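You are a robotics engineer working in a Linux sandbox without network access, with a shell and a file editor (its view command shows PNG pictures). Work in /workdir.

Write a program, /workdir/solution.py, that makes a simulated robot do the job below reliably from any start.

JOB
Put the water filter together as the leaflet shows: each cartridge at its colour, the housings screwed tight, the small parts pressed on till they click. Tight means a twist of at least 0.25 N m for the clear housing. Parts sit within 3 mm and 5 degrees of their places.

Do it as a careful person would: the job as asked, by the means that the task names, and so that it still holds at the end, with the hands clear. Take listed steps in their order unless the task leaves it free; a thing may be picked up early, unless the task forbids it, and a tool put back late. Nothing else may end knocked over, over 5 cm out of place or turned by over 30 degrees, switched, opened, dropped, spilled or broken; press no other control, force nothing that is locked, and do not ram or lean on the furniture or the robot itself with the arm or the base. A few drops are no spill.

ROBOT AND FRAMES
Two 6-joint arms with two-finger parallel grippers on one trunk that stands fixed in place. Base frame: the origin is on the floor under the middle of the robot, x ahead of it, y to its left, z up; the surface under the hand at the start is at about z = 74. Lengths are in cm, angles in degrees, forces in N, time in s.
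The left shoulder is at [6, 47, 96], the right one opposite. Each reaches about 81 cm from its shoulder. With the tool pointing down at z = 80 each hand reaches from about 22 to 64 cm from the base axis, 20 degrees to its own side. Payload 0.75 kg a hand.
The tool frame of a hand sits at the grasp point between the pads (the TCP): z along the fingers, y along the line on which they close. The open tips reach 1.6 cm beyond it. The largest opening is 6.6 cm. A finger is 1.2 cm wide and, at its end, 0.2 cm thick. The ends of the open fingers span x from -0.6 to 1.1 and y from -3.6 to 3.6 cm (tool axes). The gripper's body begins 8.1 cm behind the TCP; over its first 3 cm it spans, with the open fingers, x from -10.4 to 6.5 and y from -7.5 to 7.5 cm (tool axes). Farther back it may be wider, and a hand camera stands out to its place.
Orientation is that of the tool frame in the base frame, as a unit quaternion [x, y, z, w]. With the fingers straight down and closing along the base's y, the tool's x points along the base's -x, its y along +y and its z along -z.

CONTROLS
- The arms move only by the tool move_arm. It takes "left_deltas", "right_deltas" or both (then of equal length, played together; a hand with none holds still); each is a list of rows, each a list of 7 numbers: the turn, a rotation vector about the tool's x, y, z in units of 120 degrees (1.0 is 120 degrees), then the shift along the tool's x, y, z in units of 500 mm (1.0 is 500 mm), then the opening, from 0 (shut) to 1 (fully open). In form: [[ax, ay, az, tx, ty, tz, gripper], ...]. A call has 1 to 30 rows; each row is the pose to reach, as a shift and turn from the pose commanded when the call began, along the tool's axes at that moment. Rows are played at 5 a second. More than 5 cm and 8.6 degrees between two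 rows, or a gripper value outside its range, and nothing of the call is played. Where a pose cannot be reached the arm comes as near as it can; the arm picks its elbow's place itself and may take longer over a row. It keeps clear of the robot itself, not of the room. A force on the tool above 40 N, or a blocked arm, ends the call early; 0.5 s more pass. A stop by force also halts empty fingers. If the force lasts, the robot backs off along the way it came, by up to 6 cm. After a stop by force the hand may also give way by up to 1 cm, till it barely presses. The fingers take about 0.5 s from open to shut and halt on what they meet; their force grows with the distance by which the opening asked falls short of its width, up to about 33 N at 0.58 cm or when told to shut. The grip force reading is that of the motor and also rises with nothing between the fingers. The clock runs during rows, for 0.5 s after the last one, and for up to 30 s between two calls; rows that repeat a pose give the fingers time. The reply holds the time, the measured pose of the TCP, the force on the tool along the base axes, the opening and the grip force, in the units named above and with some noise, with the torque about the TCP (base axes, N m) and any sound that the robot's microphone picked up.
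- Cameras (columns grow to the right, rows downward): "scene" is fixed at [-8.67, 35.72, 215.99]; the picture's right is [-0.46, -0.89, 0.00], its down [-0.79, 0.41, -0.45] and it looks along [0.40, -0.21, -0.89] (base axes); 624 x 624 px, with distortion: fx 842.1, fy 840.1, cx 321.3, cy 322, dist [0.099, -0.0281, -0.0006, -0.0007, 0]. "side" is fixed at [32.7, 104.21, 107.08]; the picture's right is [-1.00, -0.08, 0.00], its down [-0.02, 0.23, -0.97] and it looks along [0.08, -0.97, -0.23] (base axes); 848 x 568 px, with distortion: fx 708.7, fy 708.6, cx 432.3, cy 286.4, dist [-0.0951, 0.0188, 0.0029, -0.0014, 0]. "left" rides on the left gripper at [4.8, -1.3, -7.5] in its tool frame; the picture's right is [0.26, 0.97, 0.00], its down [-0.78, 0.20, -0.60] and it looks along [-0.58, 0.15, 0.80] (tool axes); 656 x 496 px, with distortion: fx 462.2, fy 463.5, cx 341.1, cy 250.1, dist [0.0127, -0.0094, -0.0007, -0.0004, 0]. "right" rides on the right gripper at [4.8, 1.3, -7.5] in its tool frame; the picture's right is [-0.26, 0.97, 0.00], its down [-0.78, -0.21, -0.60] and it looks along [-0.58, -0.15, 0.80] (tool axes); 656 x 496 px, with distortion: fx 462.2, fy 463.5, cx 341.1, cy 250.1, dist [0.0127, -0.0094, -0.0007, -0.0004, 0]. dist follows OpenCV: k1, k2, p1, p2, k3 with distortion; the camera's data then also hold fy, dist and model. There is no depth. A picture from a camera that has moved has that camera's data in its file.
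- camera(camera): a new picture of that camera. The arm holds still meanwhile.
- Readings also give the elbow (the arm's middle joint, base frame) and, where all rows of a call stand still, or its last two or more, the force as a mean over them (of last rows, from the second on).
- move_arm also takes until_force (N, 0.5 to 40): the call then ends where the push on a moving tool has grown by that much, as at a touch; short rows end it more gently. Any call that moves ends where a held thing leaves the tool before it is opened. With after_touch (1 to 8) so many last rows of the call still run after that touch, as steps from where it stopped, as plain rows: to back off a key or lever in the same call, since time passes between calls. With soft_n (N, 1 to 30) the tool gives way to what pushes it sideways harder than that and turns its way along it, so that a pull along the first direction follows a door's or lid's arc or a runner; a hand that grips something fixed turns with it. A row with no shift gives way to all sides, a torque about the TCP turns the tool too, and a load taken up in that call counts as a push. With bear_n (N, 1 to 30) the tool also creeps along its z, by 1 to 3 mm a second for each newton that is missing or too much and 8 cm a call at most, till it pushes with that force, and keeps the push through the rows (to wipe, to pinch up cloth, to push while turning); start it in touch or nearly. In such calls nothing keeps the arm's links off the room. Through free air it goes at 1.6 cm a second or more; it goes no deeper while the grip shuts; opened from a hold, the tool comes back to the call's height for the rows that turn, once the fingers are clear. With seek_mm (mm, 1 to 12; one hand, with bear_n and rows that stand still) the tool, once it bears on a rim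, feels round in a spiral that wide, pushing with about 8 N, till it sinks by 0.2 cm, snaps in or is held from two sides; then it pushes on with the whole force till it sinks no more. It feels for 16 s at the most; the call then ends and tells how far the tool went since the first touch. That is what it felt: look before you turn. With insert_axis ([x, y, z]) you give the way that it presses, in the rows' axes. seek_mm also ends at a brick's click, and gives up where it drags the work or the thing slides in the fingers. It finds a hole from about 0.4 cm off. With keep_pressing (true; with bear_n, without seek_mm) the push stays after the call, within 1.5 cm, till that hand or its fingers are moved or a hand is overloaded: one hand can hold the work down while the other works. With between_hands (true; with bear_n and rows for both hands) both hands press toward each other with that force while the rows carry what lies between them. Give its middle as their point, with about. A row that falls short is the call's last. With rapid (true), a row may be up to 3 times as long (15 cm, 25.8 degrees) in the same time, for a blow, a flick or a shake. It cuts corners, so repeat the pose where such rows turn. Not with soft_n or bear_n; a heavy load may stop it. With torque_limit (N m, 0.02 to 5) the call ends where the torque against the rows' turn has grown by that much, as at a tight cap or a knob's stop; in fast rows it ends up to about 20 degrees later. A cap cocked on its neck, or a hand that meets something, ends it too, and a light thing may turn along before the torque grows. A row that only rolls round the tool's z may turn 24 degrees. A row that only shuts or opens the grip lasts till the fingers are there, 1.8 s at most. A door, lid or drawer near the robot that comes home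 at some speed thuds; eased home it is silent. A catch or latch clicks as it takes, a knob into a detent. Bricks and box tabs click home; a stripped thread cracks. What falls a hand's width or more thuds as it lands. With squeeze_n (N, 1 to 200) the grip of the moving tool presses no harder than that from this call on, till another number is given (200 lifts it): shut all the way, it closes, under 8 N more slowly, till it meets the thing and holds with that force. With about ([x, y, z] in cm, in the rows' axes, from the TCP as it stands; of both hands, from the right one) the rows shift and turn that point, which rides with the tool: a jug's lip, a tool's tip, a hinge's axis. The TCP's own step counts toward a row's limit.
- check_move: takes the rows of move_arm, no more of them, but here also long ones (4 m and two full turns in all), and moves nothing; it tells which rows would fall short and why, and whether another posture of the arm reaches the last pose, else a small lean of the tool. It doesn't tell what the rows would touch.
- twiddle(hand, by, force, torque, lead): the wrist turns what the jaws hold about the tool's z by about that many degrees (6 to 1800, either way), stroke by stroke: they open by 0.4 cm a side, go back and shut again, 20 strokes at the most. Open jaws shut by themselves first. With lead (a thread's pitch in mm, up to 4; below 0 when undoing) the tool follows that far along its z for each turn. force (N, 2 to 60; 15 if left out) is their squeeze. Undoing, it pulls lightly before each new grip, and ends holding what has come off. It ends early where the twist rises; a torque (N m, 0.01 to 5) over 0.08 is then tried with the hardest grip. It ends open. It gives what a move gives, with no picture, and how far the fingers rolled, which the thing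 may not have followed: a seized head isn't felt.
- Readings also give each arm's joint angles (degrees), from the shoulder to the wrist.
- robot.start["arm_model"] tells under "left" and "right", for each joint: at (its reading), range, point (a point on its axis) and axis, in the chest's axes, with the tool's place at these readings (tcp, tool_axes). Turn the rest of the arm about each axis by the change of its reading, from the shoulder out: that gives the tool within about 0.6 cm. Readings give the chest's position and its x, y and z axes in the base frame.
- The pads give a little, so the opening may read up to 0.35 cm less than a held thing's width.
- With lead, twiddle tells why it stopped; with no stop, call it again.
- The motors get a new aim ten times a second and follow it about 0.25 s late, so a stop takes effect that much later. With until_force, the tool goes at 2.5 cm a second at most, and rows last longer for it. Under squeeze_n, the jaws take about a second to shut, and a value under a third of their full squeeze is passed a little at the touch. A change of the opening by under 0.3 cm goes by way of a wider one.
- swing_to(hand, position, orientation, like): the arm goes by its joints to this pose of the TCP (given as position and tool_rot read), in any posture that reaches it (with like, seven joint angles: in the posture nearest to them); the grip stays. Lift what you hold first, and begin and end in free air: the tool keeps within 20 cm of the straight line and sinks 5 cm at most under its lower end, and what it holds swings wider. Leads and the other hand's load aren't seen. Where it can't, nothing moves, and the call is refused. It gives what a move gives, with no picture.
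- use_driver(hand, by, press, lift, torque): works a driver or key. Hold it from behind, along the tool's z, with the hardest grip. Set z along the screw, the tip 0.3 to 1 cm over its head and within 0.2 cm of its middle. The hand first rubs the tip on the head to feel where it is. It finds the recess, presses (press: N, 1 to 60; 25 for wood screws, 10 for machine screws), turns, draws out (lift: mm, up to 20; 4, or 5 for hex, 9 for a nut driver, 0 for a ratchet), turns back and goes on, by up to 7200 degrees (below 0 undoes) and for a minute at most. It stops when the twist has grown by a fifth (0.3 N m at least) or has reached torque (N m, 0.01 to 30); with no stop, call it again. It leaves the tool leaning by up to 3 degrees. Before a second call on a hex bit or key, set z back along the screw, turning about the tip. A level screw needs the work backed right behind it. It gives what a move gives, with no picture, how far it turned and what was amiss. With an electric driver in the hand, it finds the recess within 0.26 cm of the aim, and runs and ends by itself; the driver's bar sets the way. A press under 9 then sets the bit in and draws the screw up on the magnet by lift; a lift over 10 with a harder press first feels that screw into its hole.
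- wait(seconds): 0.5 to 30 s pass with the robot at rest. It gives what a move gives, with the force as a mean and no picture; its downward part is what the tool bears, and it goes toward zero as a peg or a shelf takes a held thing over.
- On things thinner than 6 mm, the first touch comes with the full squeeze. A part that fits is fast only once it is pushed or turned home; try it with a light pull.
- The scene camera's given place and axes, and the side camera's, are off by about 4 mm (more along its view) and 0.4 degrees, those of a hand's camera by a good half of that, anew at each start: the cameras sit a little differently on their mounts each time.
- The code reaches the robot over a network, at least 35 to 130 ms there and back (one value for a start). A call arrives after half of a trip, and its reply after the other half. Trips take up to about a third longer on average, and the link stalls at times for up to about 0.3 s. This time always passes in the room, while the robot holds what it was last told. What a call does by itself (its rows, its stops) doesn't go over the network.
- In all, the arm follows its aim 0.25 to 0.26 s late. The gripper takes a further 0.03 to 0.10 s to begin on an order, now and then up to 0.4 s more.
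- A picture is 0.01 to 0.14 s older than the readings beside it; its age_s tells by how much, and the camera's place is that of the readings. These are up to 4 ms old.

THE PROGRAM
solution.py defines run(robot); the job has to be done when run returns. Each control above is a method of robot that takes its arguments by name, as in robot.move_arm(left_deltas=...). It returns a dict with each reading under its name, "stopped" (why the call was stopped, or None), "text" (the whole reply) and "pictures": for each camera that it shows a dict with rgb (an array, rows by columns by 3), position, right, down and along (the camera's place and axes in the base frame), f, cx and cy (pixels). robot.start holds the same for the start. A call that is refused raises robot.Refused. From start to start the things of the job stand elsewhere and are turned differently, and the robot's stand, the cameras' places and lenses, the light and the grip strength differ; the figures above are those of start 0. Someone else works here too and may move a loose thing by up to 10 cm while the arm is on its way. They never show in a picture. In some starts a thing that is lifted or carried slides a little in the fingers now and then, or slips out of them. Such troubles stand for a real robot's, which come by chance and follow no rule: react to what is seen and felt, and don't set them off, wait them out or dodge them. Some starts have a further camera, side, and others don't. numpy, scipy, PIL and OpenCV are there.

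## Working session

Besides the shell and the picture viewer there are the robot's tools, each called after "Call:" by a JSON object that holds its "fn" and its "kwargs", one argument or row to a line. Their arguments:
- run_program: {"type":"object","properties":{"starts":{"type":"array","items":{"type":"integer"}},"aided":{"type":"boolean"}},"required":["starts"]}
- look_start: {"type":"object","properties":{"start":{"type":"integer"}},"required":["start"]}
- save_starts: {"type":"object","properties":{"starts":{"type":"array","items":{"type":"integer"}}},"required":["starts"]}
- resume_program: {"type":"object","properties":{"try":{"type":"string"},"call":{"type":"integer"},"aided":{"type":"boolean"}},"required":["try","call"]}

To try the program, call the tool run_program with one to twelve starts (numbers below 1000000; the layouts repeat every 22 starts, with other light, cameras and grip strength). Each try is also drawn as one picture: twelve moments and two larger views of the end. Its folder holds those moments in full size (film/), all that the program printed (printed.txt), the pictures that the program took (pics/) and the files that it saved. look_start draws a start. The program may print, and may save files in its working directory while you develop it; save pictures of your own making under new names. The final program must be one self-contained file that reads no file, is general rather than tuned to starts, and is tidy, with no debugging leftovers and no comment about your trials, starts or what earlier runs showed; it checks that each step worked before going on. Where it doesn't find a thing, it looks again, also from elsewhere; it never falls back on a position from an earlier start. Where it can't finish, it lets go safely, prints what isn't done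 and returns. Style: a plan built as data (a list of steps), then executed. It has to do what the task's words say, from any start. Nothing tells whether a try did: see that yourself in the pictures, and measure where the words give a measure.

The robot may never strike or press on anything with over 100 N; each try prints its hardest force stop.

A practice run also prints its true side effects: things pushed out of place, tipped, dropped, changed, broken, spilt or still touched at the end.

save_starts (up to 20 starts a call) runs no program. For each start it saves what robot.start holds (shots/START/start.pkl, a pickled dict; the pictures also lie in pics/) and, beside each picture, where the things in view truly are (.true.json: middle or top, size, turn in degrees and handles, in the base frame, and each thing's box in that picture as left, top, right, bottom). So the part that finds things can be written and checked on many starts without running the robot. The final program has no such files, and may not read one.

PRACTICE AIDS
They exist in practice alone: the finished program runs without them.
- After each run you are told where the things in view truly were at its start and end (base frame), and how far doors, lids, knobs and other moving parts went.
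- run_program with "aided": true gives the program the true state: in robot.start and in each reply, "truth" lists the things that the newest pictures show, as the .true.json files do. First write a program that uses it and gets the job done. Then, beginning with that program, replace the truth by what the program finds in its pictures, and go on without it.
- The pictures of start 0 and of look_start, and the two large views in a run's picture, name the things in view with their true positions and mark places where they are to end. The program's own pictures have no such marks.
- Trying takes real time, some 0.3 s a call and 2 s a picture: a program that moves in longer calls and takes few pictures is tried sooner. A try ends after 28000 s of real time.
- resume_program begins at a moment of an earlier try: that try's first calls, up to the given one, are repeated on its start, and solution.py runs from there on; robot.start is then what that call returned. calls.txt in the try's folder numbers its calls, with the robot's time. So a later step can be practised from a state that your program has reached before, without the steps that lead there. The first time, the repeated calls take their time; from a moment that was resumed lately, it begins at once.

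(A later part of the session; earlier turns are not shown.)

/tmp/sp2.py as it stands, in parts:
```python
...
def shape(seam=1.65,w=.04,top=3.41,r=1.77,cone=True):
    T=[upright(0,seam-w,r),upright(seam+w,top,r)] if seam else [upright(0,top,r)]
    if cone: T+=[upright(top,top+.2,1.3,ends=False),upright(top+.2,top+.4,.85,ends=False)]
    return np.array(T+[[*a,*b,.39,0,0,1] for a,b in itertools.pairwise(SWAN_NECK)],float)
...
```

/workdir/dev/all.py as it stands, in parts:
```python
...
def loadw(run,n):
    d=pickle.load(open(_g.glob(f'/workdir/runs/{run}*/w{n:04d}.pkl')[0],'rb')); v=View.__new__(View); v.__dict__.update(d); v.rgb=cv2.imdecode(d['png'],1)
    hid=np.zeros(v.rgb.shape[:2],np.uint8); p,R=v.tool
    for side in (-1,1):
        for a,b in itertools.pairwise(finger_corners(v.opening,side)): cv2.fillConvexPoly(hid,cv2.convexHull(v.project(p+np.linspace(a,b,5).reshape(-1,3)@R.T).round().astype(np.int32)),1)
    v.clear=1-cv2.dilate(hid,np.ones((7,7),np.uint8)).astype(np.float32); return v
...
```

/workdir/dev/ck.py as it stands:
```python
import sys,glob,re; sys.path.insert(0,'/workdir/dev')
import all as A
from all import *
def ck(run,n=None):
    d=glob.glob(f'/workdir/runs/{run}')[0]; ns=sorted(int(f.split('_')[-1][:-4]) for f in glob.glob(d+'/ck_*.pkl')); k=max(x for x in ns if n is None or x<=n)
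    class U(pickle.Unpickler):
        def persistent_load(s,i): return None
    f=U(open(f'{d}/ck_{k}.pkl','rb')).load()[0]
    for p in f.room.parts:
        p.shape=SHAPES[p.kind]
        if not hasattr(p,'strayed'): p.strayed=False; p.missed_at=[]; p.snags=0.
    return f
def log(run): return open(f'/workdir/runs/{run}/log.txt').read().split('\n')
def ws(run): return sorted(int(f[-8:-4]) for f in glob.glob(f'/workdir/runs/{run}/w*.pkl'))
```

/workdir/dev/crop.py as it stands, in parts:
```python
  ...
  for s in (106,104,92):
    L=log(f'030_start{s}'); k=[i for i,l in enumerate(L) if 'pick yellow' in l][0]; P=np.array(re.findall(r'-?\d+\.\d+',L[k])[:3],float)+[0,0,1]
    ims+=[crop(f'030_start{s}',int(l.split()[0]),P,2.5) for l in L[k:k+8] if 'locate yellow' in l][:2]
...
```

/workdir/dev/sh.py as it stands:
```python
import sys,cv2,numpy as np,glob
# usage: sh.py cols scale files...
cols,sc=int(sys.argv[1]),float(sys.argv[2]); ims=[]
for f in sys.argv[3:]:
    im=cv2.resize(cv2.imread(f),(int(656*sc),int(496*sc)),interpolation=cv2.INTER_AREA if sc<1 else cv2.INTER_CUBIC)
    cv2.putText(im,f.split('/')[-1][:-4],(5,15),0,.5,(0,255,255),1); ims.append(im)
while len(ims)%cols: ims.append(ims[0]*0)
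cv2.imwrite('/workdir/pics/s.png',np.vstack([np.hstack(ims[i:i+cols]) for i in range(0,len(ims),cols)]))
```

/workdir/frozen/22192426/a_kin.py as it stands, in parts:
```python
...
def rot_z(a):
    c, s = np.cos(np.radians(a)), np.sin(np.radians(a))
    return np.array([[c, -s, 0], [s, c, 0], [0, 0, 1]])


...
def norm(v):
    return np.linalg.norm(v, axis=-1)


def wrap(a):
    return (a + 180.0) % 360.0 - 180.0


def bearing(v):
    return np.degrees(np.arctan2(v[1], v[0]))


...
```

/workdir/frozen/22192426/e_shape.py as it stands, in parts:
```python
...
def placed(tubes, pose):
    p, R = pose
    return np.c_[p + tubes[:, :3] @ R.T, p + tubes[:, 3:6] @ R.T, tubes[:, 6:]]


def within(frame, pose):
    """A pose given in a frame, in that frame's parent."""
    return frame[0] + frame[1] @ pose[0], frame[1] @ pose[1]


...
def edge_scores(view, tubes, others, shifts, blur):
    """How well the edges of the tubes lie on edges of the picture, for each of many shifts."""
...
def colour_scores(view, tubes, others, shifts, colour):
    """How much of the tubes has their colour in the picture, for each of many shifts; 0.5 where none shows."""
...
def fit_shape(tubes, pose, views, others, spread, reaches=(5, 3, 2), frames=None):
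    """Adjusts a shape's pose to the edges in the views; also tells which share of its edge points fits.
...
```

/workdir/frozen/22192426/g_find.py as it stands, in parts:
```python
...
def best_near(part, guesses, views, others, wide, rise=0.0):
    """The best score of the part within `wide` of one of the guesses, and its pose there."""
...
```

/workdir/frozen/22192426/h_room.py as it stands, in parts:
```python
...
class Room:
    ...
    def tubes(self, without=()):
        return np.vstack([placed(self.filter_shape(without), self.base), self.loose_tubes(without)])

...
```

View /workdir/pics/s.png

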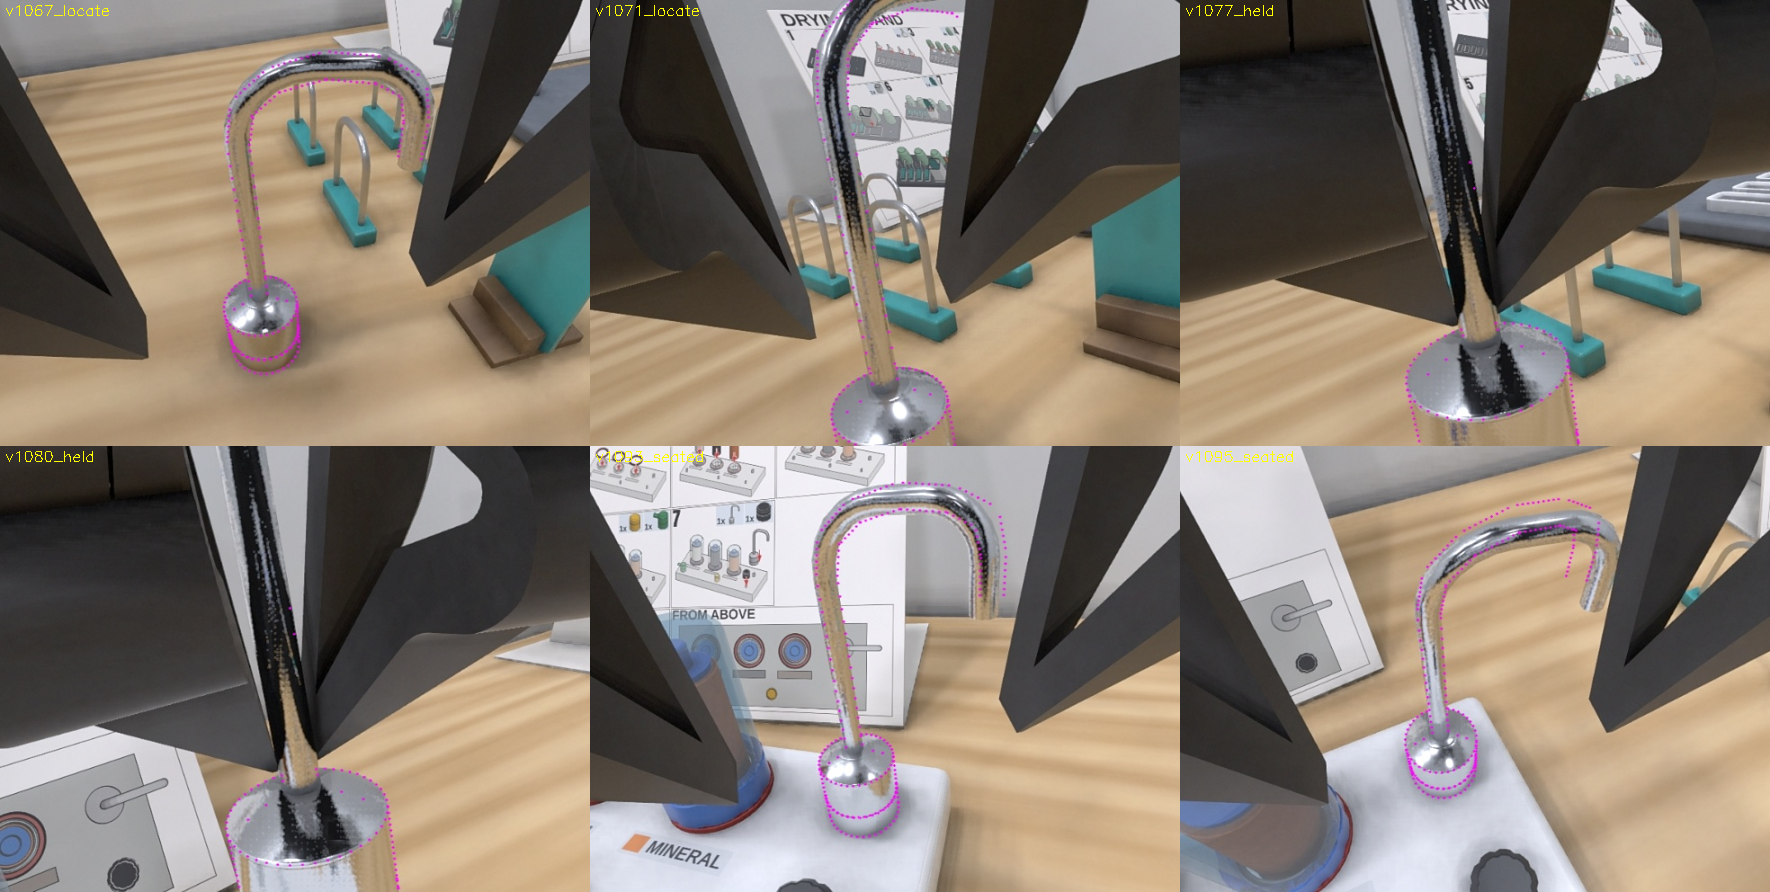

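```bash
cd /workdir && cat > /tmp/t8.py <<'E'
from ck import *
TR={110:1,116:-1,117:-12,118:-1,120:0,123:1,125:0,127:1,111:2,124:1}
SP=np.arange(-180,180,2)
def scan(part,pose,views,others):
    body=np.vstack([others,placed(part.shape[:-5],pose)]); E=[];C=[]; sh=np.zeros((1,3))
    for s in SP:
        T=placed(part.shape[-5:],(pose[0],pose[1]@rot_z(s)))
        E.append([edge_scores(v,T,body,sh,2.0)[0] for v in views]); C.append([colour_scores(v,T,body,sh,COLOURS['chrome'])[0] for v in views])
    return np.array(E),np.array(C)
for run in sorted(glob.glob('runs/03[02]_start*'))[int(sys.argv[1])::2]:
    run=run[5:]; L=log(run); W=ws(run); P=None
    for l in L:
        w=l.split()
        if 'pick chrome' in l: P=np.array(re.findall(r'-?\d+\.\d+',l)[:3],float); first=True
        if ('locate chrome' in l) or 'seated chrome' in l:
            n=int(l[:4]); ns=[k for k in W if k<=n][-2 if first or 'seated' in l else -3:]; views=[loadw(run,k) for k in ns]
            f=ck(run,n); part=[p for p in f.room.parts if p.kind=='spout'][0]; others=f.room.tubes([part]); first=False; yb=0
            if 'seated' in l: Q=within(f.room.base,(np.r_[POSTS['spout'],0],np.eye(3)))[0]; yb=bearing(f.room.base[1][:,0])
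            else: Q=P=P+np.array(re.findall(r'-?\d+\.\d+',l)[:3],float)
            b=copy.copy(part); b.shape=part.shape[:5]
            pose=best_near(b,[(Q,rot_z(yb))],views,others,.6)[1]
            pose,share=fit_shape(b.shape,pose,views,others,[.3,.3,.14,.01,.01,.01],(10,6,4,3,2))
            t=time.time(); E,C=scan(part,pose,views,others); o=''
            for s in (E.mean(1),((np.maximum(E,0)+.1)*C).mean(1)):
                k=s.argmax(); far=np.abs(wrap(SP-SP[k]))>7; j=np.where(far,s,0).argmax(); o+=f' | {SP[k]:4d} {s[k]:.2f} next {SP[j]:4d} {s[j]:.2f}'
            k=E.mean(1).argmax(); p2,sh=fit_shape(part.shape,(pose[0],pose[1]@rot_z(SP[k])),views,others,[.3,.3,.14,.01,.01,3],(4,3,2))
            print(run,'seated' if 'seated' in l else 'locate',n,len(ns),o,f'fit {wrap(bearing(p2[1][:,0])-yb):.1f} {sh:.2f}',TR.get(int(run[9:]),'') if 'seated' in l else '',round(time.time()-t,1),flush=True)
E
(dev/py /tmp/t8.py 0 > /tmp/o1 2>&1 &  dev/py /tmp/t8.py 1 > /tmp/o2 2>&1; wait; sort -s -k1,1 /tmp/o1 /tmp/o2)
```

```text
030_start104 locate 1068 2  |  174 0.62 next -106 0.30 |  174 0.51 next  166 0.17 fit 174.0 0.59  0.9
030_start104 locate 1073 3  |  174 0.40 next -106 0.30 |  174 0.37 next  166 0.13 fit 173.9 0.49  1.2
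030_start104 seated 1096 2  |   -4 0.58 next    4 0.45 |    0 0.49 next    8 0.36 fit -3.4 0.62  0.9
030_start106 locate 960 2  |   92 0.56 next   84 0.30 |   92 0.50 next   84 0.30 fit 92.0 0.55  0.9
030_start106 locate 964 3  |   92 0.46 next   84 0.27 |   92 0.45 next   84 0.27 fit 92.1 0.53  1.3
030_start106 seated 1004 2  |    0 0.55 next    8 0.44 |    0 0.46 next    8 0.36 fit -0.1 0.56  0.9
030_start108 locate 962 2  |  170 0.51 next -144 0.20 |  170 0.47 next  -46 0.14 fit 169.9 0.56  0.9
030_start108 locate 966 3  |  170 0.41 next  160 0.19 |  170 0.36 next -144 0.15 fit 170.0 0.56  1.2
030_start108 seated 986 2  |   -2 0.53 next    8 0.41 |    0 0.42 next    8 0.29 fit -2.4 0.57  0.9
030_start109 locate 957 2  |   74 0.57 next   64 0.31 |   74 0.39 next   64 0.32 fit 73.6 0.50  0.9
030_start109 locate 961 3  |   74 0.48 next   66 0.34 |   64 0.28 next   72 0.26 fit 74.1 0.54  1.2
030_start109 locate 982 2  | -132 0.57 next  -78 0.35 | -132 0.45 next  -76 0.34 fit -132.4 0.61  0.9
030_start109 locate 986 3  | -134 0.38 next  -78 0.25 | -134 0.32 next  -78 0.27 fit -133.7 0.53  1.2
030_start109 seated 1024 2  |    0 0.50 next   10 0.38 |   10 0.42 next    0 0.42 fit -0.1 0.60  0.9
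030_start91 locate 799 2  | -116 0.50 next -124 0.24 | -116 0.50 next   48 0.30 fit -116.0 0.54  0.9
030_start91 locate 804 2  | -116 0.49 next -108 0.38 | -116 0.45 next -124 0.40 fit -116.2 0.53  0.9
030_start91 locate 808 3  | -116 0.52 next -108 0.32 | -116 0.41 next -134 0.38 fit -116.1 0.51  1.2
030_start91 locate 1527 2  |    0 0.51 next -104 0.36 |    0 0.44 next -124 0.21 fit -0.8 0.53  0.9
030_start91 locate 1531 3  |    0 0.31 next -104 0.23 |    0 0.29 next -126 0.23 fit -0.9 0.51  1.2
030_start91 locate 1613 2  |   80 0.56 next   72 0.39 |   80 0.47 next   72 0.33 fit 80.1 0.54  0.9
030_start91 locate 1617 3  |   80 0.53 next   72 0.23 |   80 0.44 next   72 0.22 fit 80.1 0.50  1.2
030_start91 locate 1638 2  |   82 0.62 next -100 0.35 |   80 0.44 next   72 0.26 fit 81.5 0.57  0.9
030_start91 locate 1642 3  |   82 0.41 next -100 0.23 |   80 0.30 next   72 0.19 fit 81.7 0.54  1.1
030_start91 seated 1664 2  |    0 0.59 next  166 0.37 |   -2 0.51 next -124 0.26 fit 0.2 0.61  0.9
030_start92 locate 961 2  | -126 0.59 next -134 0.34 | -126 0.48 next -118 0.17 fit -126.4 0.55  0.9
030_start92 locate 965 3  | -126 0.54 next -134 0.36 | -126 0.39 next -134 0.26 fit -126.3 0.53  1.2
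030_start92 seated 997 2  |    0 0.50 next   14 0.34 |    0 0.42 next   12 0.39 fit -0.3 0.61  0.9
030_start93 locate 1056 2  |  178 0.53 next -174 0.20 |  178 0.43 next -174 0.12 fit 177.7 0.55  0.8
030_start93 locate 1061 3  |  178 0.35 next -100 0.20 |  176 0.28 next -176 0.12 fit 177.8 0.52  1.1
030_start93 locate 1092 2  |  -98 0.67 next   98 0.37 |  -98 0.56 next   92 0.31 fit -98.1 0.56  0.9
030_start93 locate 1097 2  |  -98 0.65 next  104 0.38 |  -98 0.46 next  100 0.34 fit -97.9 0.49  0.9
030_start93 locate 1102 3  |  -98 0.57 next -106 0.32 |  -98 0.38 next   98 0.26 fit -97.9 0.48  1.2
030_start93 seated 1123 2  |    2 0.64 next  162 0.36 |    0 0.53 next   -8 0.23 fit 1.9 0.55  0.9
030_start97 locate 1027 2  |  102 0.57 next  -22 0.40 |  100 0.45 next  -18 0.38 fit 102.1 0.53  0.9
030_start97 locate 1032 3  |  102 0.41 next  110 0.33 |  102 0.33 next  -20 0.29 fit 101.8 0.46  1.2
030_start97 seated 1054 2  |    4 0.56 next   12 0.36 |    4 0.51 next   12 0.29 fit 3.5 0.60  0.9
030_start99 locate 1055 2  | -112 0.67 next -104 0.36 | -112 0.62 next -104 0.28 fit -112.0 0.51  0.9
030_start99 locate 1059 3  | -112 0.62 next -104 0.38 | -112 0.63 next -104 0.36 fit -112.1 0.54  1.3
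030_start99 locate 1209 2  |  122 0.70 next  130 0.34 |  122 0.64 next  130 0.26 fit 121.6 0.52  0.9
030_start99 locate 1213 3  |  122 0.65 next  130 0.38 |  122 0.58 next  114 0.28 fit 121.6 0.53  1.2
030_start99 seated 1248 2  |    0 0.49 next    8 0.32 |    0 0.45 next    8 0.34 fit -0.4 0.57  0.8
032_start110 locate 1006 2  |   52 0.48 next   44 0.28 |   48 0.33 next   56 0.19 fit 52.2 0.51  0.9
032_start110 locate 1010 3  |   52 0.49 next   60 0.34 |   52 0.29 next   44 0.21 fit 51.7 0.51  1.2
032_start110 locate 1034 2  | -130 0.54 next -122 0.35 | -130 0.39 next -138 0.24 fit -130.0 0.56  0.9
032_start110 locate 1038 3  | -130 0.46 next -138 0.32 | -130 0.30 next -138 0.23 fit -129.4 0.59  1.2
032_start110 seated 1124 2  |    2 0.59 next   10 0.40 |    4 0.49 next   12 0.41 fit 2.0 0.60 1 0.9
032_start111 locate 1123 2  |  146 0.47 next  154 0.30 |  146 0.34 next  138 0.16 fit 145.7 0.53  0.8
032_start111 locate 1128 3  |  150 0.33 next  158 0.20 |  146 0.29 next  154 0.14 fit 150.9 0.50  1.1
032_start111 seated 1152 2  |    0 0.52 next   -8 0.33 |    2 0.45 next   10 0.32 fit 0.7 0.71 2 0.8
032_start116 locate 904 2  | -114 0.68 next -106 0.29 | -114 0.50 next -106 0.20 fit -113.2 0.54  0.8
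032_start116 locate 908 3  | -114 0.46 next -104 0.21 | -114 0.35 next  -22 0.15 fit -113.4 0.50  1.2
032_start116 seated 940 2  |    0 0.61 next    8 0.48 |   10 0.53 next    0 0.50 fit -0.6 0.60 -1 0.8
032_start117 locate 1067 2  | -110 0.47 next -102 0.32 | -110 0.31 next  -98 0.27 fit -109.8 0.55  0.9
032_start117 locate 1071 3  | -112 0.41 next -104 0.29 | -110 0.28 next  -98 0.24 fit -111.9 0.56  1.2
032_start117 seated 1095 2  |  -12 0.56 next   -4 0.42 |  -10 0.52 next   -2 0.35 fit -11.6 0.66 -12 0.9
032_start118 locate 1002 2  |   82 0.45 next   90 0.24 |   80 0.36 next   72 0.21 fit 82.1 0.57  0.9
032_start118 locate 1006 3  |   82 0.34 next  154 0.21 |   82 0.30 next  -26 0.18 fit 81.6 0.49  1.2
032_start118 locate 1028 2  | -132 0.51 next -124 0.29 | -132 0.36 next -140 0.19 fit -131.8 0.64  0.9
032_start118 locate 1032 2  | -130 0.55 next -122 0.31 | -132 0.42 next  -58 0.17 fit -130.2 0.58  0.9
032_start118 locate 1037 3  | -130 0.37 next -122 0.22 | -132 0.29 next  -26 0.25 fit -130.1 0.55  1.2
032_start118 seated 1114 2  |    0 0.57 next    8 0.54 |    8 0.50 next    0 0.43 fit 0.7 0.59 -1 0.9
032_start120 locate 852 2  | -170 0.55 next -160 0.20 | -170 0.42 next   92 0.18 fit -169.9 0.60  0.9
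032_start120 locate 857 3  | -170 0.54 next -162 0.24 | -170 0.37 next  160 0.20 fit -169.8 0.54  1.2
032_start120 seated 883 2  |    0 0.51 next    8 0.38 |    0 0.45 next    8 0.43 fit 0.3 0.65 0 0.8
032_start123 locate 1032 2  |    6 0.56 next -112 0.17 |    6 0.56 next   -2 0.13 fit 5.1 0.53  0.9
032_start123 locate 1036 3  |    4 0.37 next -106 0.21 |    4 0.37 next   78 0.21 fit 4.8 0.54  1.2
032_start123 seated 1062 2  |    2 0.54 next   -8 0.33 |    2 0.50 next   10 0.25 fit 1.3 0.60 1 0.9
032_start124 locate 1042 2  | -144 0.53 next -136 0.30 | -142 0.40 next -134 0.21 fit -143.7 0.58  0.8
032_start124 locate 1046 3  | -144 0.42 next -136 0.25 | -140 0.31 next  -76 0.17 fit -144.3 0.55  1.2
032_start124 seated 1069 2  |    0 0.59 next   10 0.44 |    0 0.52 next    8 0.37 fit -0.2 0.61 1 0.9
032_start125 locate 1070 2  | -158 0.63 next -150 0.26 | -158 0.52 next -166 0.17 fit -158.2 0.54  0.8
032_start125 locate 1075 3  | -158 0.40 next  -84 0.23 | -158 0.37 next  -86 0.12 fit -157.3 0.50  1.1
032_start125 seated 1100 2  |    0 0.51 next  -12 0.27 |    0 0.50 next    8 0.26 fit 0.2 0.64 0 0.9
032_start127 locate 928 2  |  124 0.58 next  132 0.26 |  122 0.45 next  114 0.19 fit 123.4 0.58  0.8
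032_start127 locate 933 3  |  124 0.54 next  132 0.29 |  124 0.35 next   98 0.21 fit 123.3 0.52  1.2
032_start127 seated 957 2  |    0 0.56 next   -8 0.37 |    0 0.46 next   12 0.42 fit 0.3 0.65 1 0.9
```

```bash
cd /workdir && cat > /tmp/t9.py <<'E'
from ck import *
SP=np.arange(-180,180,1.5)
def scan(part,pose,views,others,blur):
    k=norm(part.shape[:,3:5])>1
    body=np.vstack([others,placed(part.shape[~k],pose)]); sh=np.zeros((1,3))
    return np.array([np.mean([edge_scores(v,placed(part.shape[k],(pose[0],pose[1]@rot_z(s))),body,sh,blur)[0] for v in views]) for s in SP])
kind,col=sys.argv[1:3]
for run in sorted(glob.glob('runs/03[02]_start*')):
    run=run[5:]; L=log(run); W=ws(run); P=None
    for l in L:
        if 'pick '+col in l: P=np.array(re.findall(r'-?\d+\.\d+',l)[:3],float); first=True
        if ('locate '+col in l and first) or 'seated '+col in l:
            n=int(l[:4]); ns=[k for k in W if k<=n][-2:]; views=[loadw(run,k) for k in ns]
            f=ck(run,n); part=[p for p in f.room.parts if p.kind==kind][0]; others=f.room.tubes([part]); first=False; yb=0
            if 'seated' in l: Q=within(f.room.base,(np.r_[POSTS[kind],0],np.eye(3)))[0]; yb=bearing(f.room.base[1][:,0])
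            else: Q=P=P+np.array(re.findall(r'-?\d+\.\d+',l)[:3],float)
            b=copy.copy(part); b.shape=part.shape[norm(part.shape[:,3:5])<1]
            pose=best_near(b,[(Q,rot_z(yb))],views,others,.6)[1]
            pose,share=fit_shape(b.shape,pose,views,others,[.3,.3,.14,.01,.01,.01],(10,6,4,3,2))
            t=time.time(); o=''
            for blur in (2,1.2):
                s=scan(part,pose,views,others,blur)
                k=s.argmax(); far=np.abs(wrap(SP-SP[k]))>(5 if kind=='spout' else 15); j=np.where(far,s,0).argmax(); o+=f' | {SP[k]:6.1f} {s[k]:.2f} next {wrap(SP[j]-SP[k]):4.0f} {s[j]/s[k]:.2f}'
            print(run,'seated' if 'seated' in l else 'locate',n,o,round(time.time()-t,1),flush=True)
E
(dev/py /tmp/t9.py spout chrome > /tmp/o1 2>&1 &  dev/py /tmp/t9.py elbow green > /tmp/o2 2>&1; wait; grep seated /tmp/o1; echo;  sort -k14 -n /tmp/o1 | awk '$15>0.65' ; echo; grep seated /tmp/o2; awk '$15>0.6' /tmp/o2)
```

```text
030_start104 seated 1096  |   -3.0 0.59 next    6 0.81 |   -3.0 0.61 next    6 0.79 1.9
030_start106 seated 1004  |    0.0 0.56 next    6 0.85 |    0.0 0.55 next    8 0.84 1.9
030_start108 seated 986  |   -1.5 0.54 next    6 0.83 |   -1.5 0.55 next    9 0.80 1.9
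030_start109 seated 1024  |   -1.5 0.51 next   10 0.76 |    0.0 0.53 next   -6 0.83 1.7
030_start91 seated 1664  |    0.0 0.60 next   -6 0.72 |    0.0 0.61 next   -6 0.71 1.8
030_start92 seated 997  |   -1.5 0.52 next   16 0.70 |   -1.5 0.53 next   16 0.69 1.7
030_start93 seated 1123  |    1.5 0.67 next    6 0.58 |    1.5 0.71 next   -6 0.55 1.8
030_start97 seated 1054  |    4.5 0.58 next   -6 0.74 |    4.5 0.59 next   -6 0.74 1.9
030_start99 seated 1248  |    0.0 0.51 next    6 0.76 |    0.0 0.55 next    6 0.70 1.7
032_start110 seated 1124  |    1.5 0.57 next    6 0.80 |    1.5 0.59 next    6 0.81 1.9
032_start111 seated 1152  |    0.0 0.53 next   -6 0.73 |    1.5 0.57 next   -6 0.76 1.8
032_start116 seated 940  |    0.0 0.60 next    6 0.83 |   -1.5 0.63 next    6 0.82 1.9
032_start117 seated 1095  |  -12.0 0.56 next    6 0.84 |  -12.0 0.57 next    6 0.82 1.8
032_start118 seated 1114  |    0.0 0.57 next    8 0.95 |    0.0 0.60 next    8 0.97 1.8
032_start120 seated 883  |    0.0 0.53 next    6 0.81 |    0.0 0.58 next    6 0.76 1.8
032_start123 seated 1062  |    1.5 0.56 next   -9 0.65 |    1.5 0.59 next   -6 0.63 1.8
032_start124 seated 1069  |    0.0 0.60 next    6 0.85 |    0.0 0.61 next    6 0.84 1.9
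032_start125 seated 1100  |    0.0 0.50 next   -6 0.66 |    0.0 0.50 next   -6 0.61 1.9
032_start127 seated 957  |    0.0 0.55 next   -6 0.75 |    0.0 0.58 next   -6 0.72 1.8

030_start91 locate 804  | -115.5 0.52 next   -8 0.86 | -115.5 0.52 next   -8 0.89 1.7
030_start106 locate 960  |   91.5 0.60 next   -6 0.70 |   91.5 0.61 next   -6 0.70 2.0
030_start109 seated 1024  |   -1.5 0.51 next   10 0.76 |    0.0 0.53 next   -6 0.83 1.7
030_start91 locate 1613  |   79.5 0.60 next   -6 0.82 |   79.5 0.61 next   -6 0.81 1.8
030_start91 seated 1664  |    0.0 0.60 next   -6 0.72 |    0.0 0.61 next   -6 0.71 1.8
030_start93 locate 1092  |  -97.5 0.68 next   -6 0.71 |  -97.5 0.69 next   -6 0.68 1.8
030_start97 locate 1027  |  100.5 0.60 next   -6 0.69 |  102.0 0.61 next   -6 0.71 2.0
030_start97 seated 1054  |    4.5 0.58 next   -6 0.74 |    4.5 0.59 next   -6 0.74 1.9
032_start110 locate 1006  |   52.5 0.49 next   -6 0.80 |   52.5 0.50 next   -6 0.78 2.0
032_start110 locate 1034  | -129.0 0.54 next   -6 0.72 | -129.0 0.55 next   -6 0.70 1.9
032_start111 seated 1152  |    0.0 0.53 next   -6 0.73 |    1.5 0.57 next   -6 0.76 1.8
032_start118 locate 1002  |   82.5 0.47 next   -6 0.78 |   82.5 0.47 next   -6 0.78 1.8
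032_start127 seated 957  |    0.0 0.55 next   -6 0.75 |    0.0 0.58 next   -6 0.72 1.8
030_start104 locate 1068  |  172.5 0.62 next    6 0.71 |  172.5 0.66 next    6 0.69 1.8
030_start104 seated 1096  |   -3.0 0.59 next    6 0.81 |   -3.0 0.61 next    6 0.79 1.9
030_start91 locate 1527  |    0.0 0.54 next    6 0.73 |    0.0 0.56 next    6 0.74 1.8
030_start99 seated 1248  |    0.0 0.51 next    6 0.76 |    0.0 0.55 next    6 0.70 1.7
032_start110 seated 1124  |    1.5 0.57 next    6 0.80 |    1.5 0.59 next    6 0.81 1.9
032_start111 locate 1123  |  145.5 0.47 next    6 0.74 |  145.5 0.47 next    6 0.80 1.7
032_start116 seated 940  |    0.0 0.60 next    6 0.83 |   -1.5 0.63 next    6 0.82 1.9
032_start117 locate 1067  | -111.0 0.52 next    6 0.82 | -111.0 0.54 next    6 0.78 1.8
032_start117 seated 1095  |  -12.0 0.56 next    6 0.84 |  -12.0 0.57 next    6 0.82 1.8
032_start120 seated 883  |    0.0 0.53 next    6 0.81 |    0.0 0.58 next    6 0.76 1.8
032_start124 locate 1042  | -144.0 0.54 next    6 0.81 | -144.0 0.57 next    6 0.77 1.8
032_start124 seated 1069  |    0.0 0.60 next    6 0.85 |    0.0 0.61 next    6 0.84 1.9
030_start106 seated 1004  |    0.0 0.56 next    6 0.85 |    0.0 0.55 next    8 0.84 1.9
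032_start118 seated 1114  |    0.0 0.57 next    8 0.95 |    0.0 0.60 next    8 0.97 1.8
030_start108 seated 986  |   -1.5 0.54 next    6 0.83 |   -1.5 0.55 next    9 0.80 1.9
030_start92 seated 997  |   -1.5 0.52 next   16 0.70 |   -1.5 0.53 next   16 0.69 1.7

030_start104 seated 977  |  -43.5 0.38 next  132 0.26 |  -43.5 0.50 next  126 0.31 0.9
030_start106 seated 890  |   13.5 0.48 next -108 0.43 |   13.5 0.68 next -108 0.34 0.9
030_start108 seated 895  |  178.5 0.46 next   26 0.37 |  178.5 0.61 next   24 0.33 0.9
030_start109 seated 879  |  178.5 0.51 next   16 0.21 |  178.5 0.68 next   16 0.15 0.9
030_start91 seated 889  | -178.5 0.39 next  150 0.38 | -178.5 0.51 next  153 0.39 0.8
030_start92 seated 888  |  178.5 0.52 next   16 0.22 | -180.0 0.70 next  -16 0.17 0.9
030_start93 seated 927  | -178.5 0.35 next  -18 0.41 | -178.5 0.47 next   88 0.52 0.8
030_start97 seated 957  |  178.5 0.43 next   28 0.32 |  178.5 0.58 next   28 0.28 0.9
030_start99 seated 989  | -180.0 0.51 next   24 0.19 | -180.0 0.68 next  -16 0.19 0.9
032_start110 seated 844  | -180.0 0.47 next  -16 0.40 | -180.0 0.65 next  -16 0.31 0.9
032_start111 seated 999  |  178.5 0.48 next  -18 0.31 |  178.5 0.65 next  -16 0.29 0.9
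032_start116 seated 836  | -180.0 0.49 next   16 0.18 | -180.0 0.69 next  -21 0.17 0.9
032_start117 seated 974  | -177.0 0.46 next -178 0.34 | -177.0 0.63 next -180 0.31 0.9
032_start118 seated 850  | -180.0 0.48 next  -16 0.29 | -180.0 0.65 next  -16 0.25 0.9
032_start120 seated 779  |  178.5 0.52 next   16 0.22 |  178.5 0.65 next   16 0.19 1.0
032_start123 seated 941  |  178.5 0.52 next  -16 0.31 |  178.5 0.64 next  -16 0.32 1.0
032_start124 seated 980  | -180.0 0.49 next   16 0.32 | -180.0 0.64 next   16 0.29 0.9
032_start125 seated 993  | -180.0 0.49 next  -16 0.31 | -180.0 0.65 next  -16 0.29 0.9
032_start127 seated 828  |  178.5 0.51 next   16 0.18 | -180.0 0.67 next  -16 0.15 0.9
```

```bash
cd /workdir && python dev/sh.py 2 1.0 runs/032_start118/v111[24]_seated.jpg runs/032_start124/v106[79]_seated.jpg
```

```text
(no output)
```

View /workdir/pics/s.png

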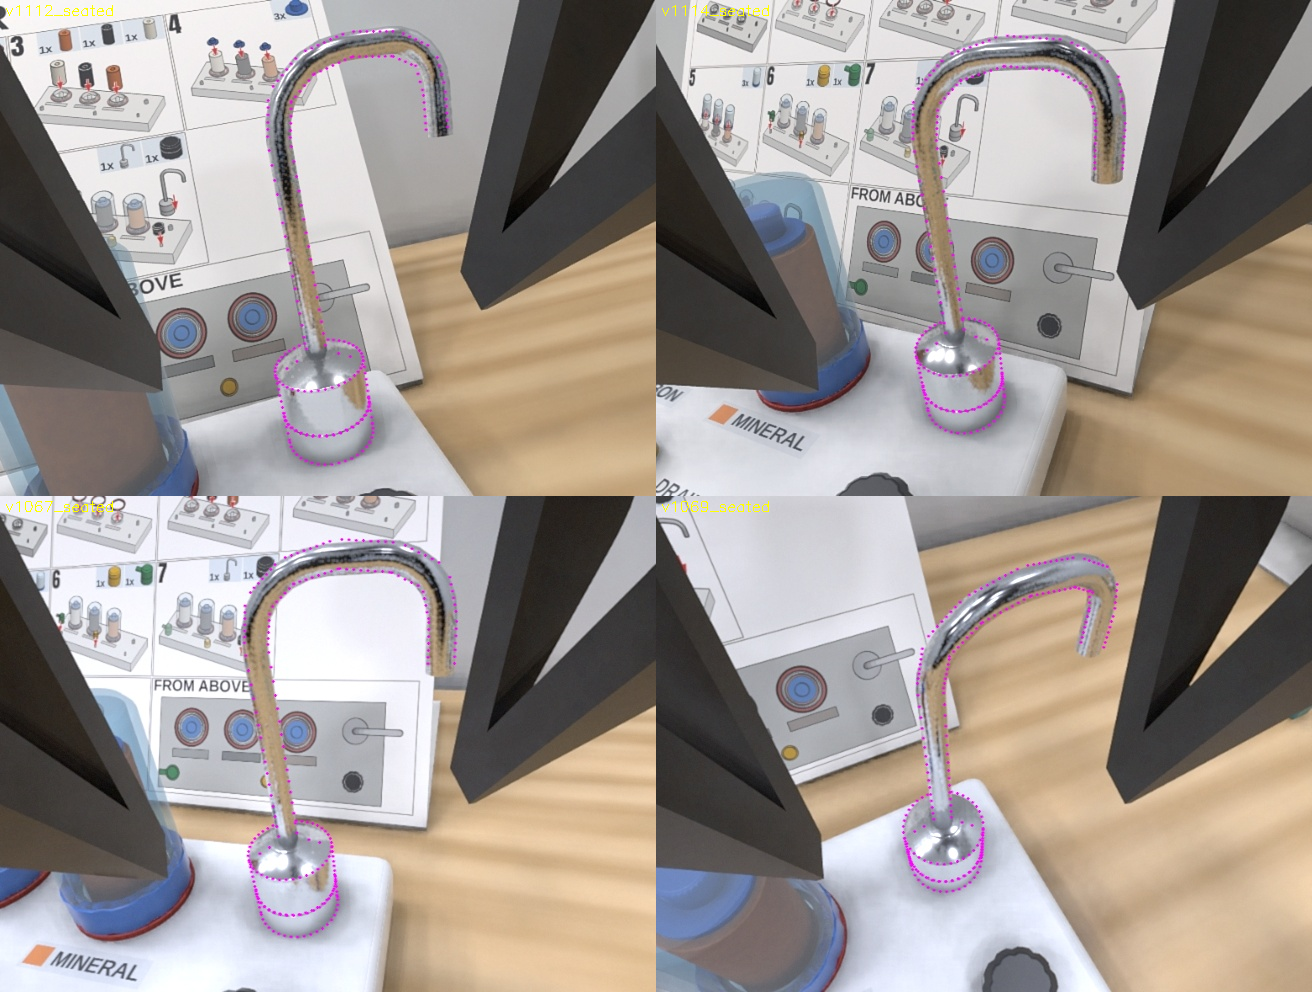

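```bash
cd /workdir && ls src dev && wc -l src/* && cat src/g_find.py
```

```text
dev:
__pycache__
all.py
ba.py
basefit.py
build.py
cal.py
cal3.pkl
calls.py
ck.py
colours.py
crop.py
ed.py
exp.py
fd.py
fingers.pkl
fingers.py
fingers2.py
fit.py
fit2.py
geo.py
geomfit.py
grip.py
hook.py
ins.py
kin.py
lag.py
launch.sh
lay.py
live.py
mv.py
partfit.py
path.py
pl.py
plot.py
pu.py
py
rp.py
s3.py
sh.py
sheet.py
stats.py
sv.py
t.py
wv.py

src:
a_kin.py
b_arm.py
c_view.py
d_calib.py
e_shape.py
f_parts.py
g_find.py
h_room.py
i_plan.py
j_ways.py
k_work.py
l_fit.py
m_job.py
   125 src/a_kin.py
   139 src/b_arm.py
    98 src/c_view.py
   166 src/d_calib.py
   174 src/e_shape.py
    93 src/f_parts.py
   216 src/g_find.py
   173 src/h_room.py
   194 src/i_plan.py
   296 src/j_ways.py
   251 src/k_work.py
   396 src/l_fit.py
    61 src/m_job.py
  2382 total


# ---------------------------------------------------------------- finding things

WORK_AREA = np.array([[20.0, -82.0], [86.0, 66.0]])


def table_spots(step, area=WORK_AREA, z=TABLE):
    half = (area[1] - area[0]) / 2
    return np.r_[area.mean(0), z] + grid((half[0], step), (half[1], step), (0, 1))


def beyond_base(base, points):
    """How far outside the base's outline the points lie."""
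    return (np.abs((points - base[0]) @ base[1])[..., :2] - BASE_SIZE[:2] / 2).max(-1)


def white_of(views):
    """The colour in which these views show white, going by the table's wood."""
    spots, colours = table_spots(1.0, np.array([[24.0, -35.0], [55.0, 45.0]])), []
    for view in views:
        colours.append(view.sample(view.rgb, view.project(spots[visible(view, spots, NOTHING)])))
    colours = np.vstack(colours).astype(float) + 1
    warmth = np.log(colours[:, 0] / colours[:, 2])
    warm = colours[warmth > np.percentile(warmth, 35)]
    return np.median(warm[warm[:, 0] > 0.75 * np.percentile(warm[:, 0], 70)], 0) / WOOD


def find_base(view):
    """The rough pose of the white base in a view from above, for either way round."""
    step, best = 0.5, (-np.inf,)
    spots = table_spots(step, np.array([[25.0, -50.0], [95.0, 50.0]]), TABLE + BASE_SIZE[2])
    white = view.likeness(COLOURS["white"], view.project(spots)).reshape(-1, int(100 / step) + 1)
    offsets = grid((22, step), (22, step))
    for yaw in range(0, 180, 3):
        beyond = (np.abs(offsets @ rot_z(yaw)[:2, :2]) - BASE_SIZE[:2] / 2).max(1)
        inside, round_ = beyond < 0, (beyond > 1.2) & (beyond < 3.5)
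        kernel = (inside / inside.sum() - round_ / round_.sum()).reshape(int(44 / step) + 1, -1)
        score = cv2.filter2D(white, -1, kernel.astype(np.float32), borderType=cv2.BORDER_CONSTANT)
        best = max(best, (score.max(), yaw, score.argmax()))
    return [(spots[best[2]], rot_z(best[1] + turn)) for turn in (0, 180)]


def fit_base(shape, guesses, views, others, wide, rise=0.3):
    """The base's pose near one of the guesses that suits the views best, and how well it does."""
    found = []
    for (p, R), turn in itertools.product(guesses, np.arange(-2, 3) * wide):
        pose, shifts = (p, rot_z(turn) @ R), grid((wide, wide / 7), (wide, wide / 7), (0, 1))
        scores = sum(edge_scores(view, placed(shape, pose), others, shifts,
                                 max(0.8, wide / 7 * view.focal[0] / norm(view.p - p) / 2)) for view in views)
        found.append((scores.max(), p + shifts[scores.argmax()], pose[1]))
    found.sort(key=lambda item: -item[0])
    return max((fit_shape(shape, item[1:], views, others, [0.3, 0.3, rise, 0.002, 0.002, 1.0], (8, 5, 3, 2))
                for item in found[:2]), key=lambda fit: fit[1])


def read_patches(base, views):
    """The cartridges' colours in the order of the sockets, from the patches printed beside them."""
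    def match(colour, socket):
        spot = base[0] + base[1] @ [*np.add(socket, PATCH), 0]
        return sum(view.likeness(COLOURS[colour], view.project(spot + grid((0.3, 0.3), (0.3, 0.3), (0, 1)))).mean()
                   for view in views)

    colours = [colour for kind, colour in PARTS if kind == "cartridge"]
    return max(itertools.permutations(colours), key=lambda order: sum(map(match, order, SOCKETS)))


def find_leaflet(points, base):
    """The plane that holds most of the spots seen behind the base: its foot, its axes and its size."""
    points = points[(points[:, 2] > base[0][2] + 1.5) & (norm(points - base[0]) < 50)]
    trios = points[np.random.default_rng(0).integers(len(points), size=(300, 3))]
    normals = unit(np.cross(trios[:, 1] - trios[:, 0], trios[:, 2] - trios[:, 0]))
    on = np.abs(np.einsum("tnk,tk->tn", points - trios[:, :1], normals)) < 0.3 * norm(normals)[:, None]
    points = points[on[on.sum(1).argmax()]]
    normal = np.linalg.svd(points - points.mean(0), full_matrices=False)[2][2]
    along = unit(np.cross(UP, normal * np.sign(normal[2])))
    R = np.c_[along, np.cross(normal * np.sign(normal[2]), along), normal * np.sign(normal[2])]
    low, high = np.percentile((points - points.mean(0)) @ R, [1, 99], axis=0)
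    down = (points.mean(0)[2] - base[0][2] + BASE_SIZE[2]) / R[2, 1]
    foot = points.mean(0) + R @ [(low[0] + high[0]) / 2, -down, 0]
    return foot, R, (high[0] - low[0] + 7, high[1] + down + 3)


def lying(kind):
    """The turns in which a part can lie on its side, but for its direction."""
    pitches = {"seal": (), "end cap": (34, 126), "spout": (94,)}.get(kind, (90,))
    rolls = {"elbow": (-100, 180, 100), "spout": (-90, 90)}.get(kind, (0,))
    return [rot_y(pitch) @ rot_z(roll) for pitch in pitches for roll in rolls]


def stances(kind, toppled):
    """The turns in which a part can rest on the table: standing, and if need be also toppled."""
    standing = [rot_z(yaw) for yaw in (range(0, 360, 15) if kind in POINTED else [0])]
    sideways = [rot_z(yaw) @ R for R in lying(kind) for yaw in range(0, 360, 10 if kind == "spout" else 15)]
    return standing + (sideways + [R @ rot_y(180) for R in standing if kind in FLAT_TOPPED]) * toppled


def part_scores(part, pose, views, others, shifts, step):
    """How well the part explains the views for each of many shifts that lie `step` apart."""
    tubes, total = placed(part.shape, pose), 0
    for view in views:
        blur = np.clip(0.45 * step * view.focal[0] / norm(view.p - pose[0]), 0.8, 6)
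        edges = edge_scores(view, tubes, others, shifts, blur) * max(1, blur / 2) ** 0.7
        total += (np.maximum(edges, 0) + 0.1) * colour_scores(view, tubes, others, shifts, COLOURS[part.colour])
    return total / len(views)


def best_near(part, guesses, views, others, wide, rise=0.0):
    """The best score of the part within `wide` of one of the guesses, and its pose there."""
    step = max(wide / 6, 0.12)
    shifts, found = grid((wide, step), (wide, step), (rise, step)), []
    for p, R in guesses:
        scores = part_scores(part, (p, R), views, others, shifts, step)
        found.append((scores.max(), (p + shifts[scores.argmax()], R)))
    return max(found, key=lambda item: item[0])


def fit_part(part, pose, views, others, spread, reaches):
    """As fit_shape does; an elbow is also spun round its axis to where its nozzle shows."""
    pose, share = fit_shape(part.shape, pose, views, others, spread, reaches)
    if part.kind != "elbow":
        return pose, share
    nozzle, spun = copy.copy(part), [(pose[0], pose[1] @ rot_z(spin)) for spin in range(0, 360, 5)]
    nozzle.shape = part.shape[-1:]
    spun = best_near(nozzle, spun, views, np.vstack([others, placed(part.shape[:-1], pose)]), 0.12)[1]
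    return fit_shape(part.shape, (pose[0], spun[1]), views, others, spread, reaches[-3:])


def any_slant(part, centre, views, others):
    """The pose of any slant, with the part's middle near a spot, that suits the views best; and how well it does."""
    both_ends = part.kind in ("seal", "cartridge")
    turns = [rot_z(yaw) @ rot_y(pitch) for pitch in range(0, 91 if both_ends else 181, 18)
             for yaw in np.arange(0, 360, 18 / max(np.sin(np.radians(pitch)), 0.05))]
    if part.kind == "spout":
        turns = [R @ rot_z(roll) for R in turns[::2] for roll in range(0, 360, 45)]

    def best(poses, wide, count):
        found = sorted((best_near(part, [pose], views, others, wide, wide) for pose in poses), key=lambda f: -f[0])
        return [pose for _, pose in found[:count]]

    poses = best([(centre - middle(part.shape, (np.zeros(3), R)), R) for R in turns], 3.0, 10)
    fits = [fit_part(part, pose, views, others, [0.4] * 3 + [8] * 3, (14, 10, 6, 4, 3, 2))
            for pose in best(poses, 0.9, 8)]
    (p, R), share = max(fits, key=lambda fit: fit[1] * best_near(part, [fit[0]], views, others, 0.15)[0])
    if both_ends and R[2, 2] < 0:
        p, R = upside_down(part.shape, (p, R))
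    return (p, R), share


def held_pose(part, held, pad, views):
    """How a part lies in the fingers, and how well that suits the views. It may have slid from where it was,
    most likely downward, and turned about the pad."""
    (p, R), seal = held, part.kind == "seal"
    down = unit(-views[0].tool[1][2] * [1, 0, 1])
    slides = grid((0.9, 0.18), (2.2, 0.18)) + [0, 1.3]
    shifts = slides @ [np.cross([0, 1, 0], down), down]

    def likely(across, sunk, pitch):
        return 1 / (1 + (across / 2.5) ** 2 + (np.minimum(sunk, 0) / 1.8) ** 2 + (pitch / 35) ** 2)

    def fit(pose, tilt):
        spread = [0.15, 0.15, 0.15, tilt, tilt, 3 if part.kind in POINTED else 0.01]
        change, share = fit_shape(part.shape, ORIGIN, views, NOTHING, spread, (10, 6, 4, 3, 2),
                                  [within(view.tool, pose) for view in views])
        return within(pose, change), share

    found = []
    for roll, pitch in itertools.product((-5, 0, 5) if seal else (0,), range(-45, 46, 3)):
        turn = rot_vec([roll, pitch, 0])
        pose = pad + turn @ (p - pad), turn @ R
        scores = likely(*slides.T, pitch) * sum(
            part_scores(part, within(view.tool, pose), [view], NOTHING, shifts @ view.tool[1].T, 0.2) for view in views)
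        k = scores.argmax()
        found.append((scores[k], likely(*slides[k], pitch), (pose[0] + shifts[k], pose[1])))
    found.sort(key=lambda item: -item[0])
    chance, slid = max(((chance, fit(pose, 3)) for _, chance, pose in found[:6]), key=lambda f: f[0] * f[1][1])
    steady = fit(held, 0.01)
    return slid if chance * slid[1] > 1.12 * steady[1] + 0.02 else steady


def shown(part, pose, view, others):
    """The share of the part that this view would show."""
    return visible(view, skin(placed(part.shape, pose)), others).mean()


def without_known(view, known):
    """The view with these points, and all large things, painted over as bare table."""
    size = int(9 * view.focal[0] / (view.p[2] - TABLE + 10))
    mask = cv2.morphologyEx((view.likeness(COLOURS["wood"]) < 0.4).astype(np.uint8), cv2.MORPH_OPEN,
                            cv2.getStructuringElement(cv2.MORPH_ELLIPSE, (size, size)))
    for pixel in view.project(known).round().astype(int):
        cv2.circle(mask, pixel.tolist(), size // 20, 1, -1)
    mask, view = cv2.dilate(mask, np.ones((3, 3)))[..., None] > 0, copy.copy(view)
    view.hues, view.grain = np.where(mask, COLOURS["wood"].mean(0), view.hues).astype(np.float32), view.grain * ~mask
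    return view


def sightings(part, view, spots, turns):
    """Poses over the spots, which lie level, in which the part may rest, going by one view; with their scores."""
    mark = resting(part.shape, turns[0], (0, 0), 0)
    mark = mark[0] + mark[1] @ [part.shape[0, 7] + 0.25, 0, part.shape[0, 5] * 0.9]
    like = view.likeness(COLOURS[part.colour]) * view.clear
    spots = spots[view.sample(cv2.dilate(like, np.ones((5, 5))), view.project(spots + mark)) > 0.5]
    tiles, found = np.unique(spots[:, :2] // 14, axis=0, return_inverse=True)[1], []
    for tile in np.unique(tiles):
        here = spots[tiles == tile]
        centre = here.mean(0)
        poses = [resting(part.shape, R, centre, centre[2]) for R in turns]
        scores = np.array([part_scores(part, pose, [view], NOTHING, here - centre, 0.35)
                           * (0.94 + 0.06 * pose[1][2, 2]) for pose in poses])
        best, turn = scores.max(0), scores.argmax(0)
        while best.max() > 0.15:
            k = best.argmax()
            found.append((best[k], (poses[turn[k]][0] + here[k] - centre, turns[turn[k]])))
            best[norm(here - here[k]) < 3] = 0
    return found
```

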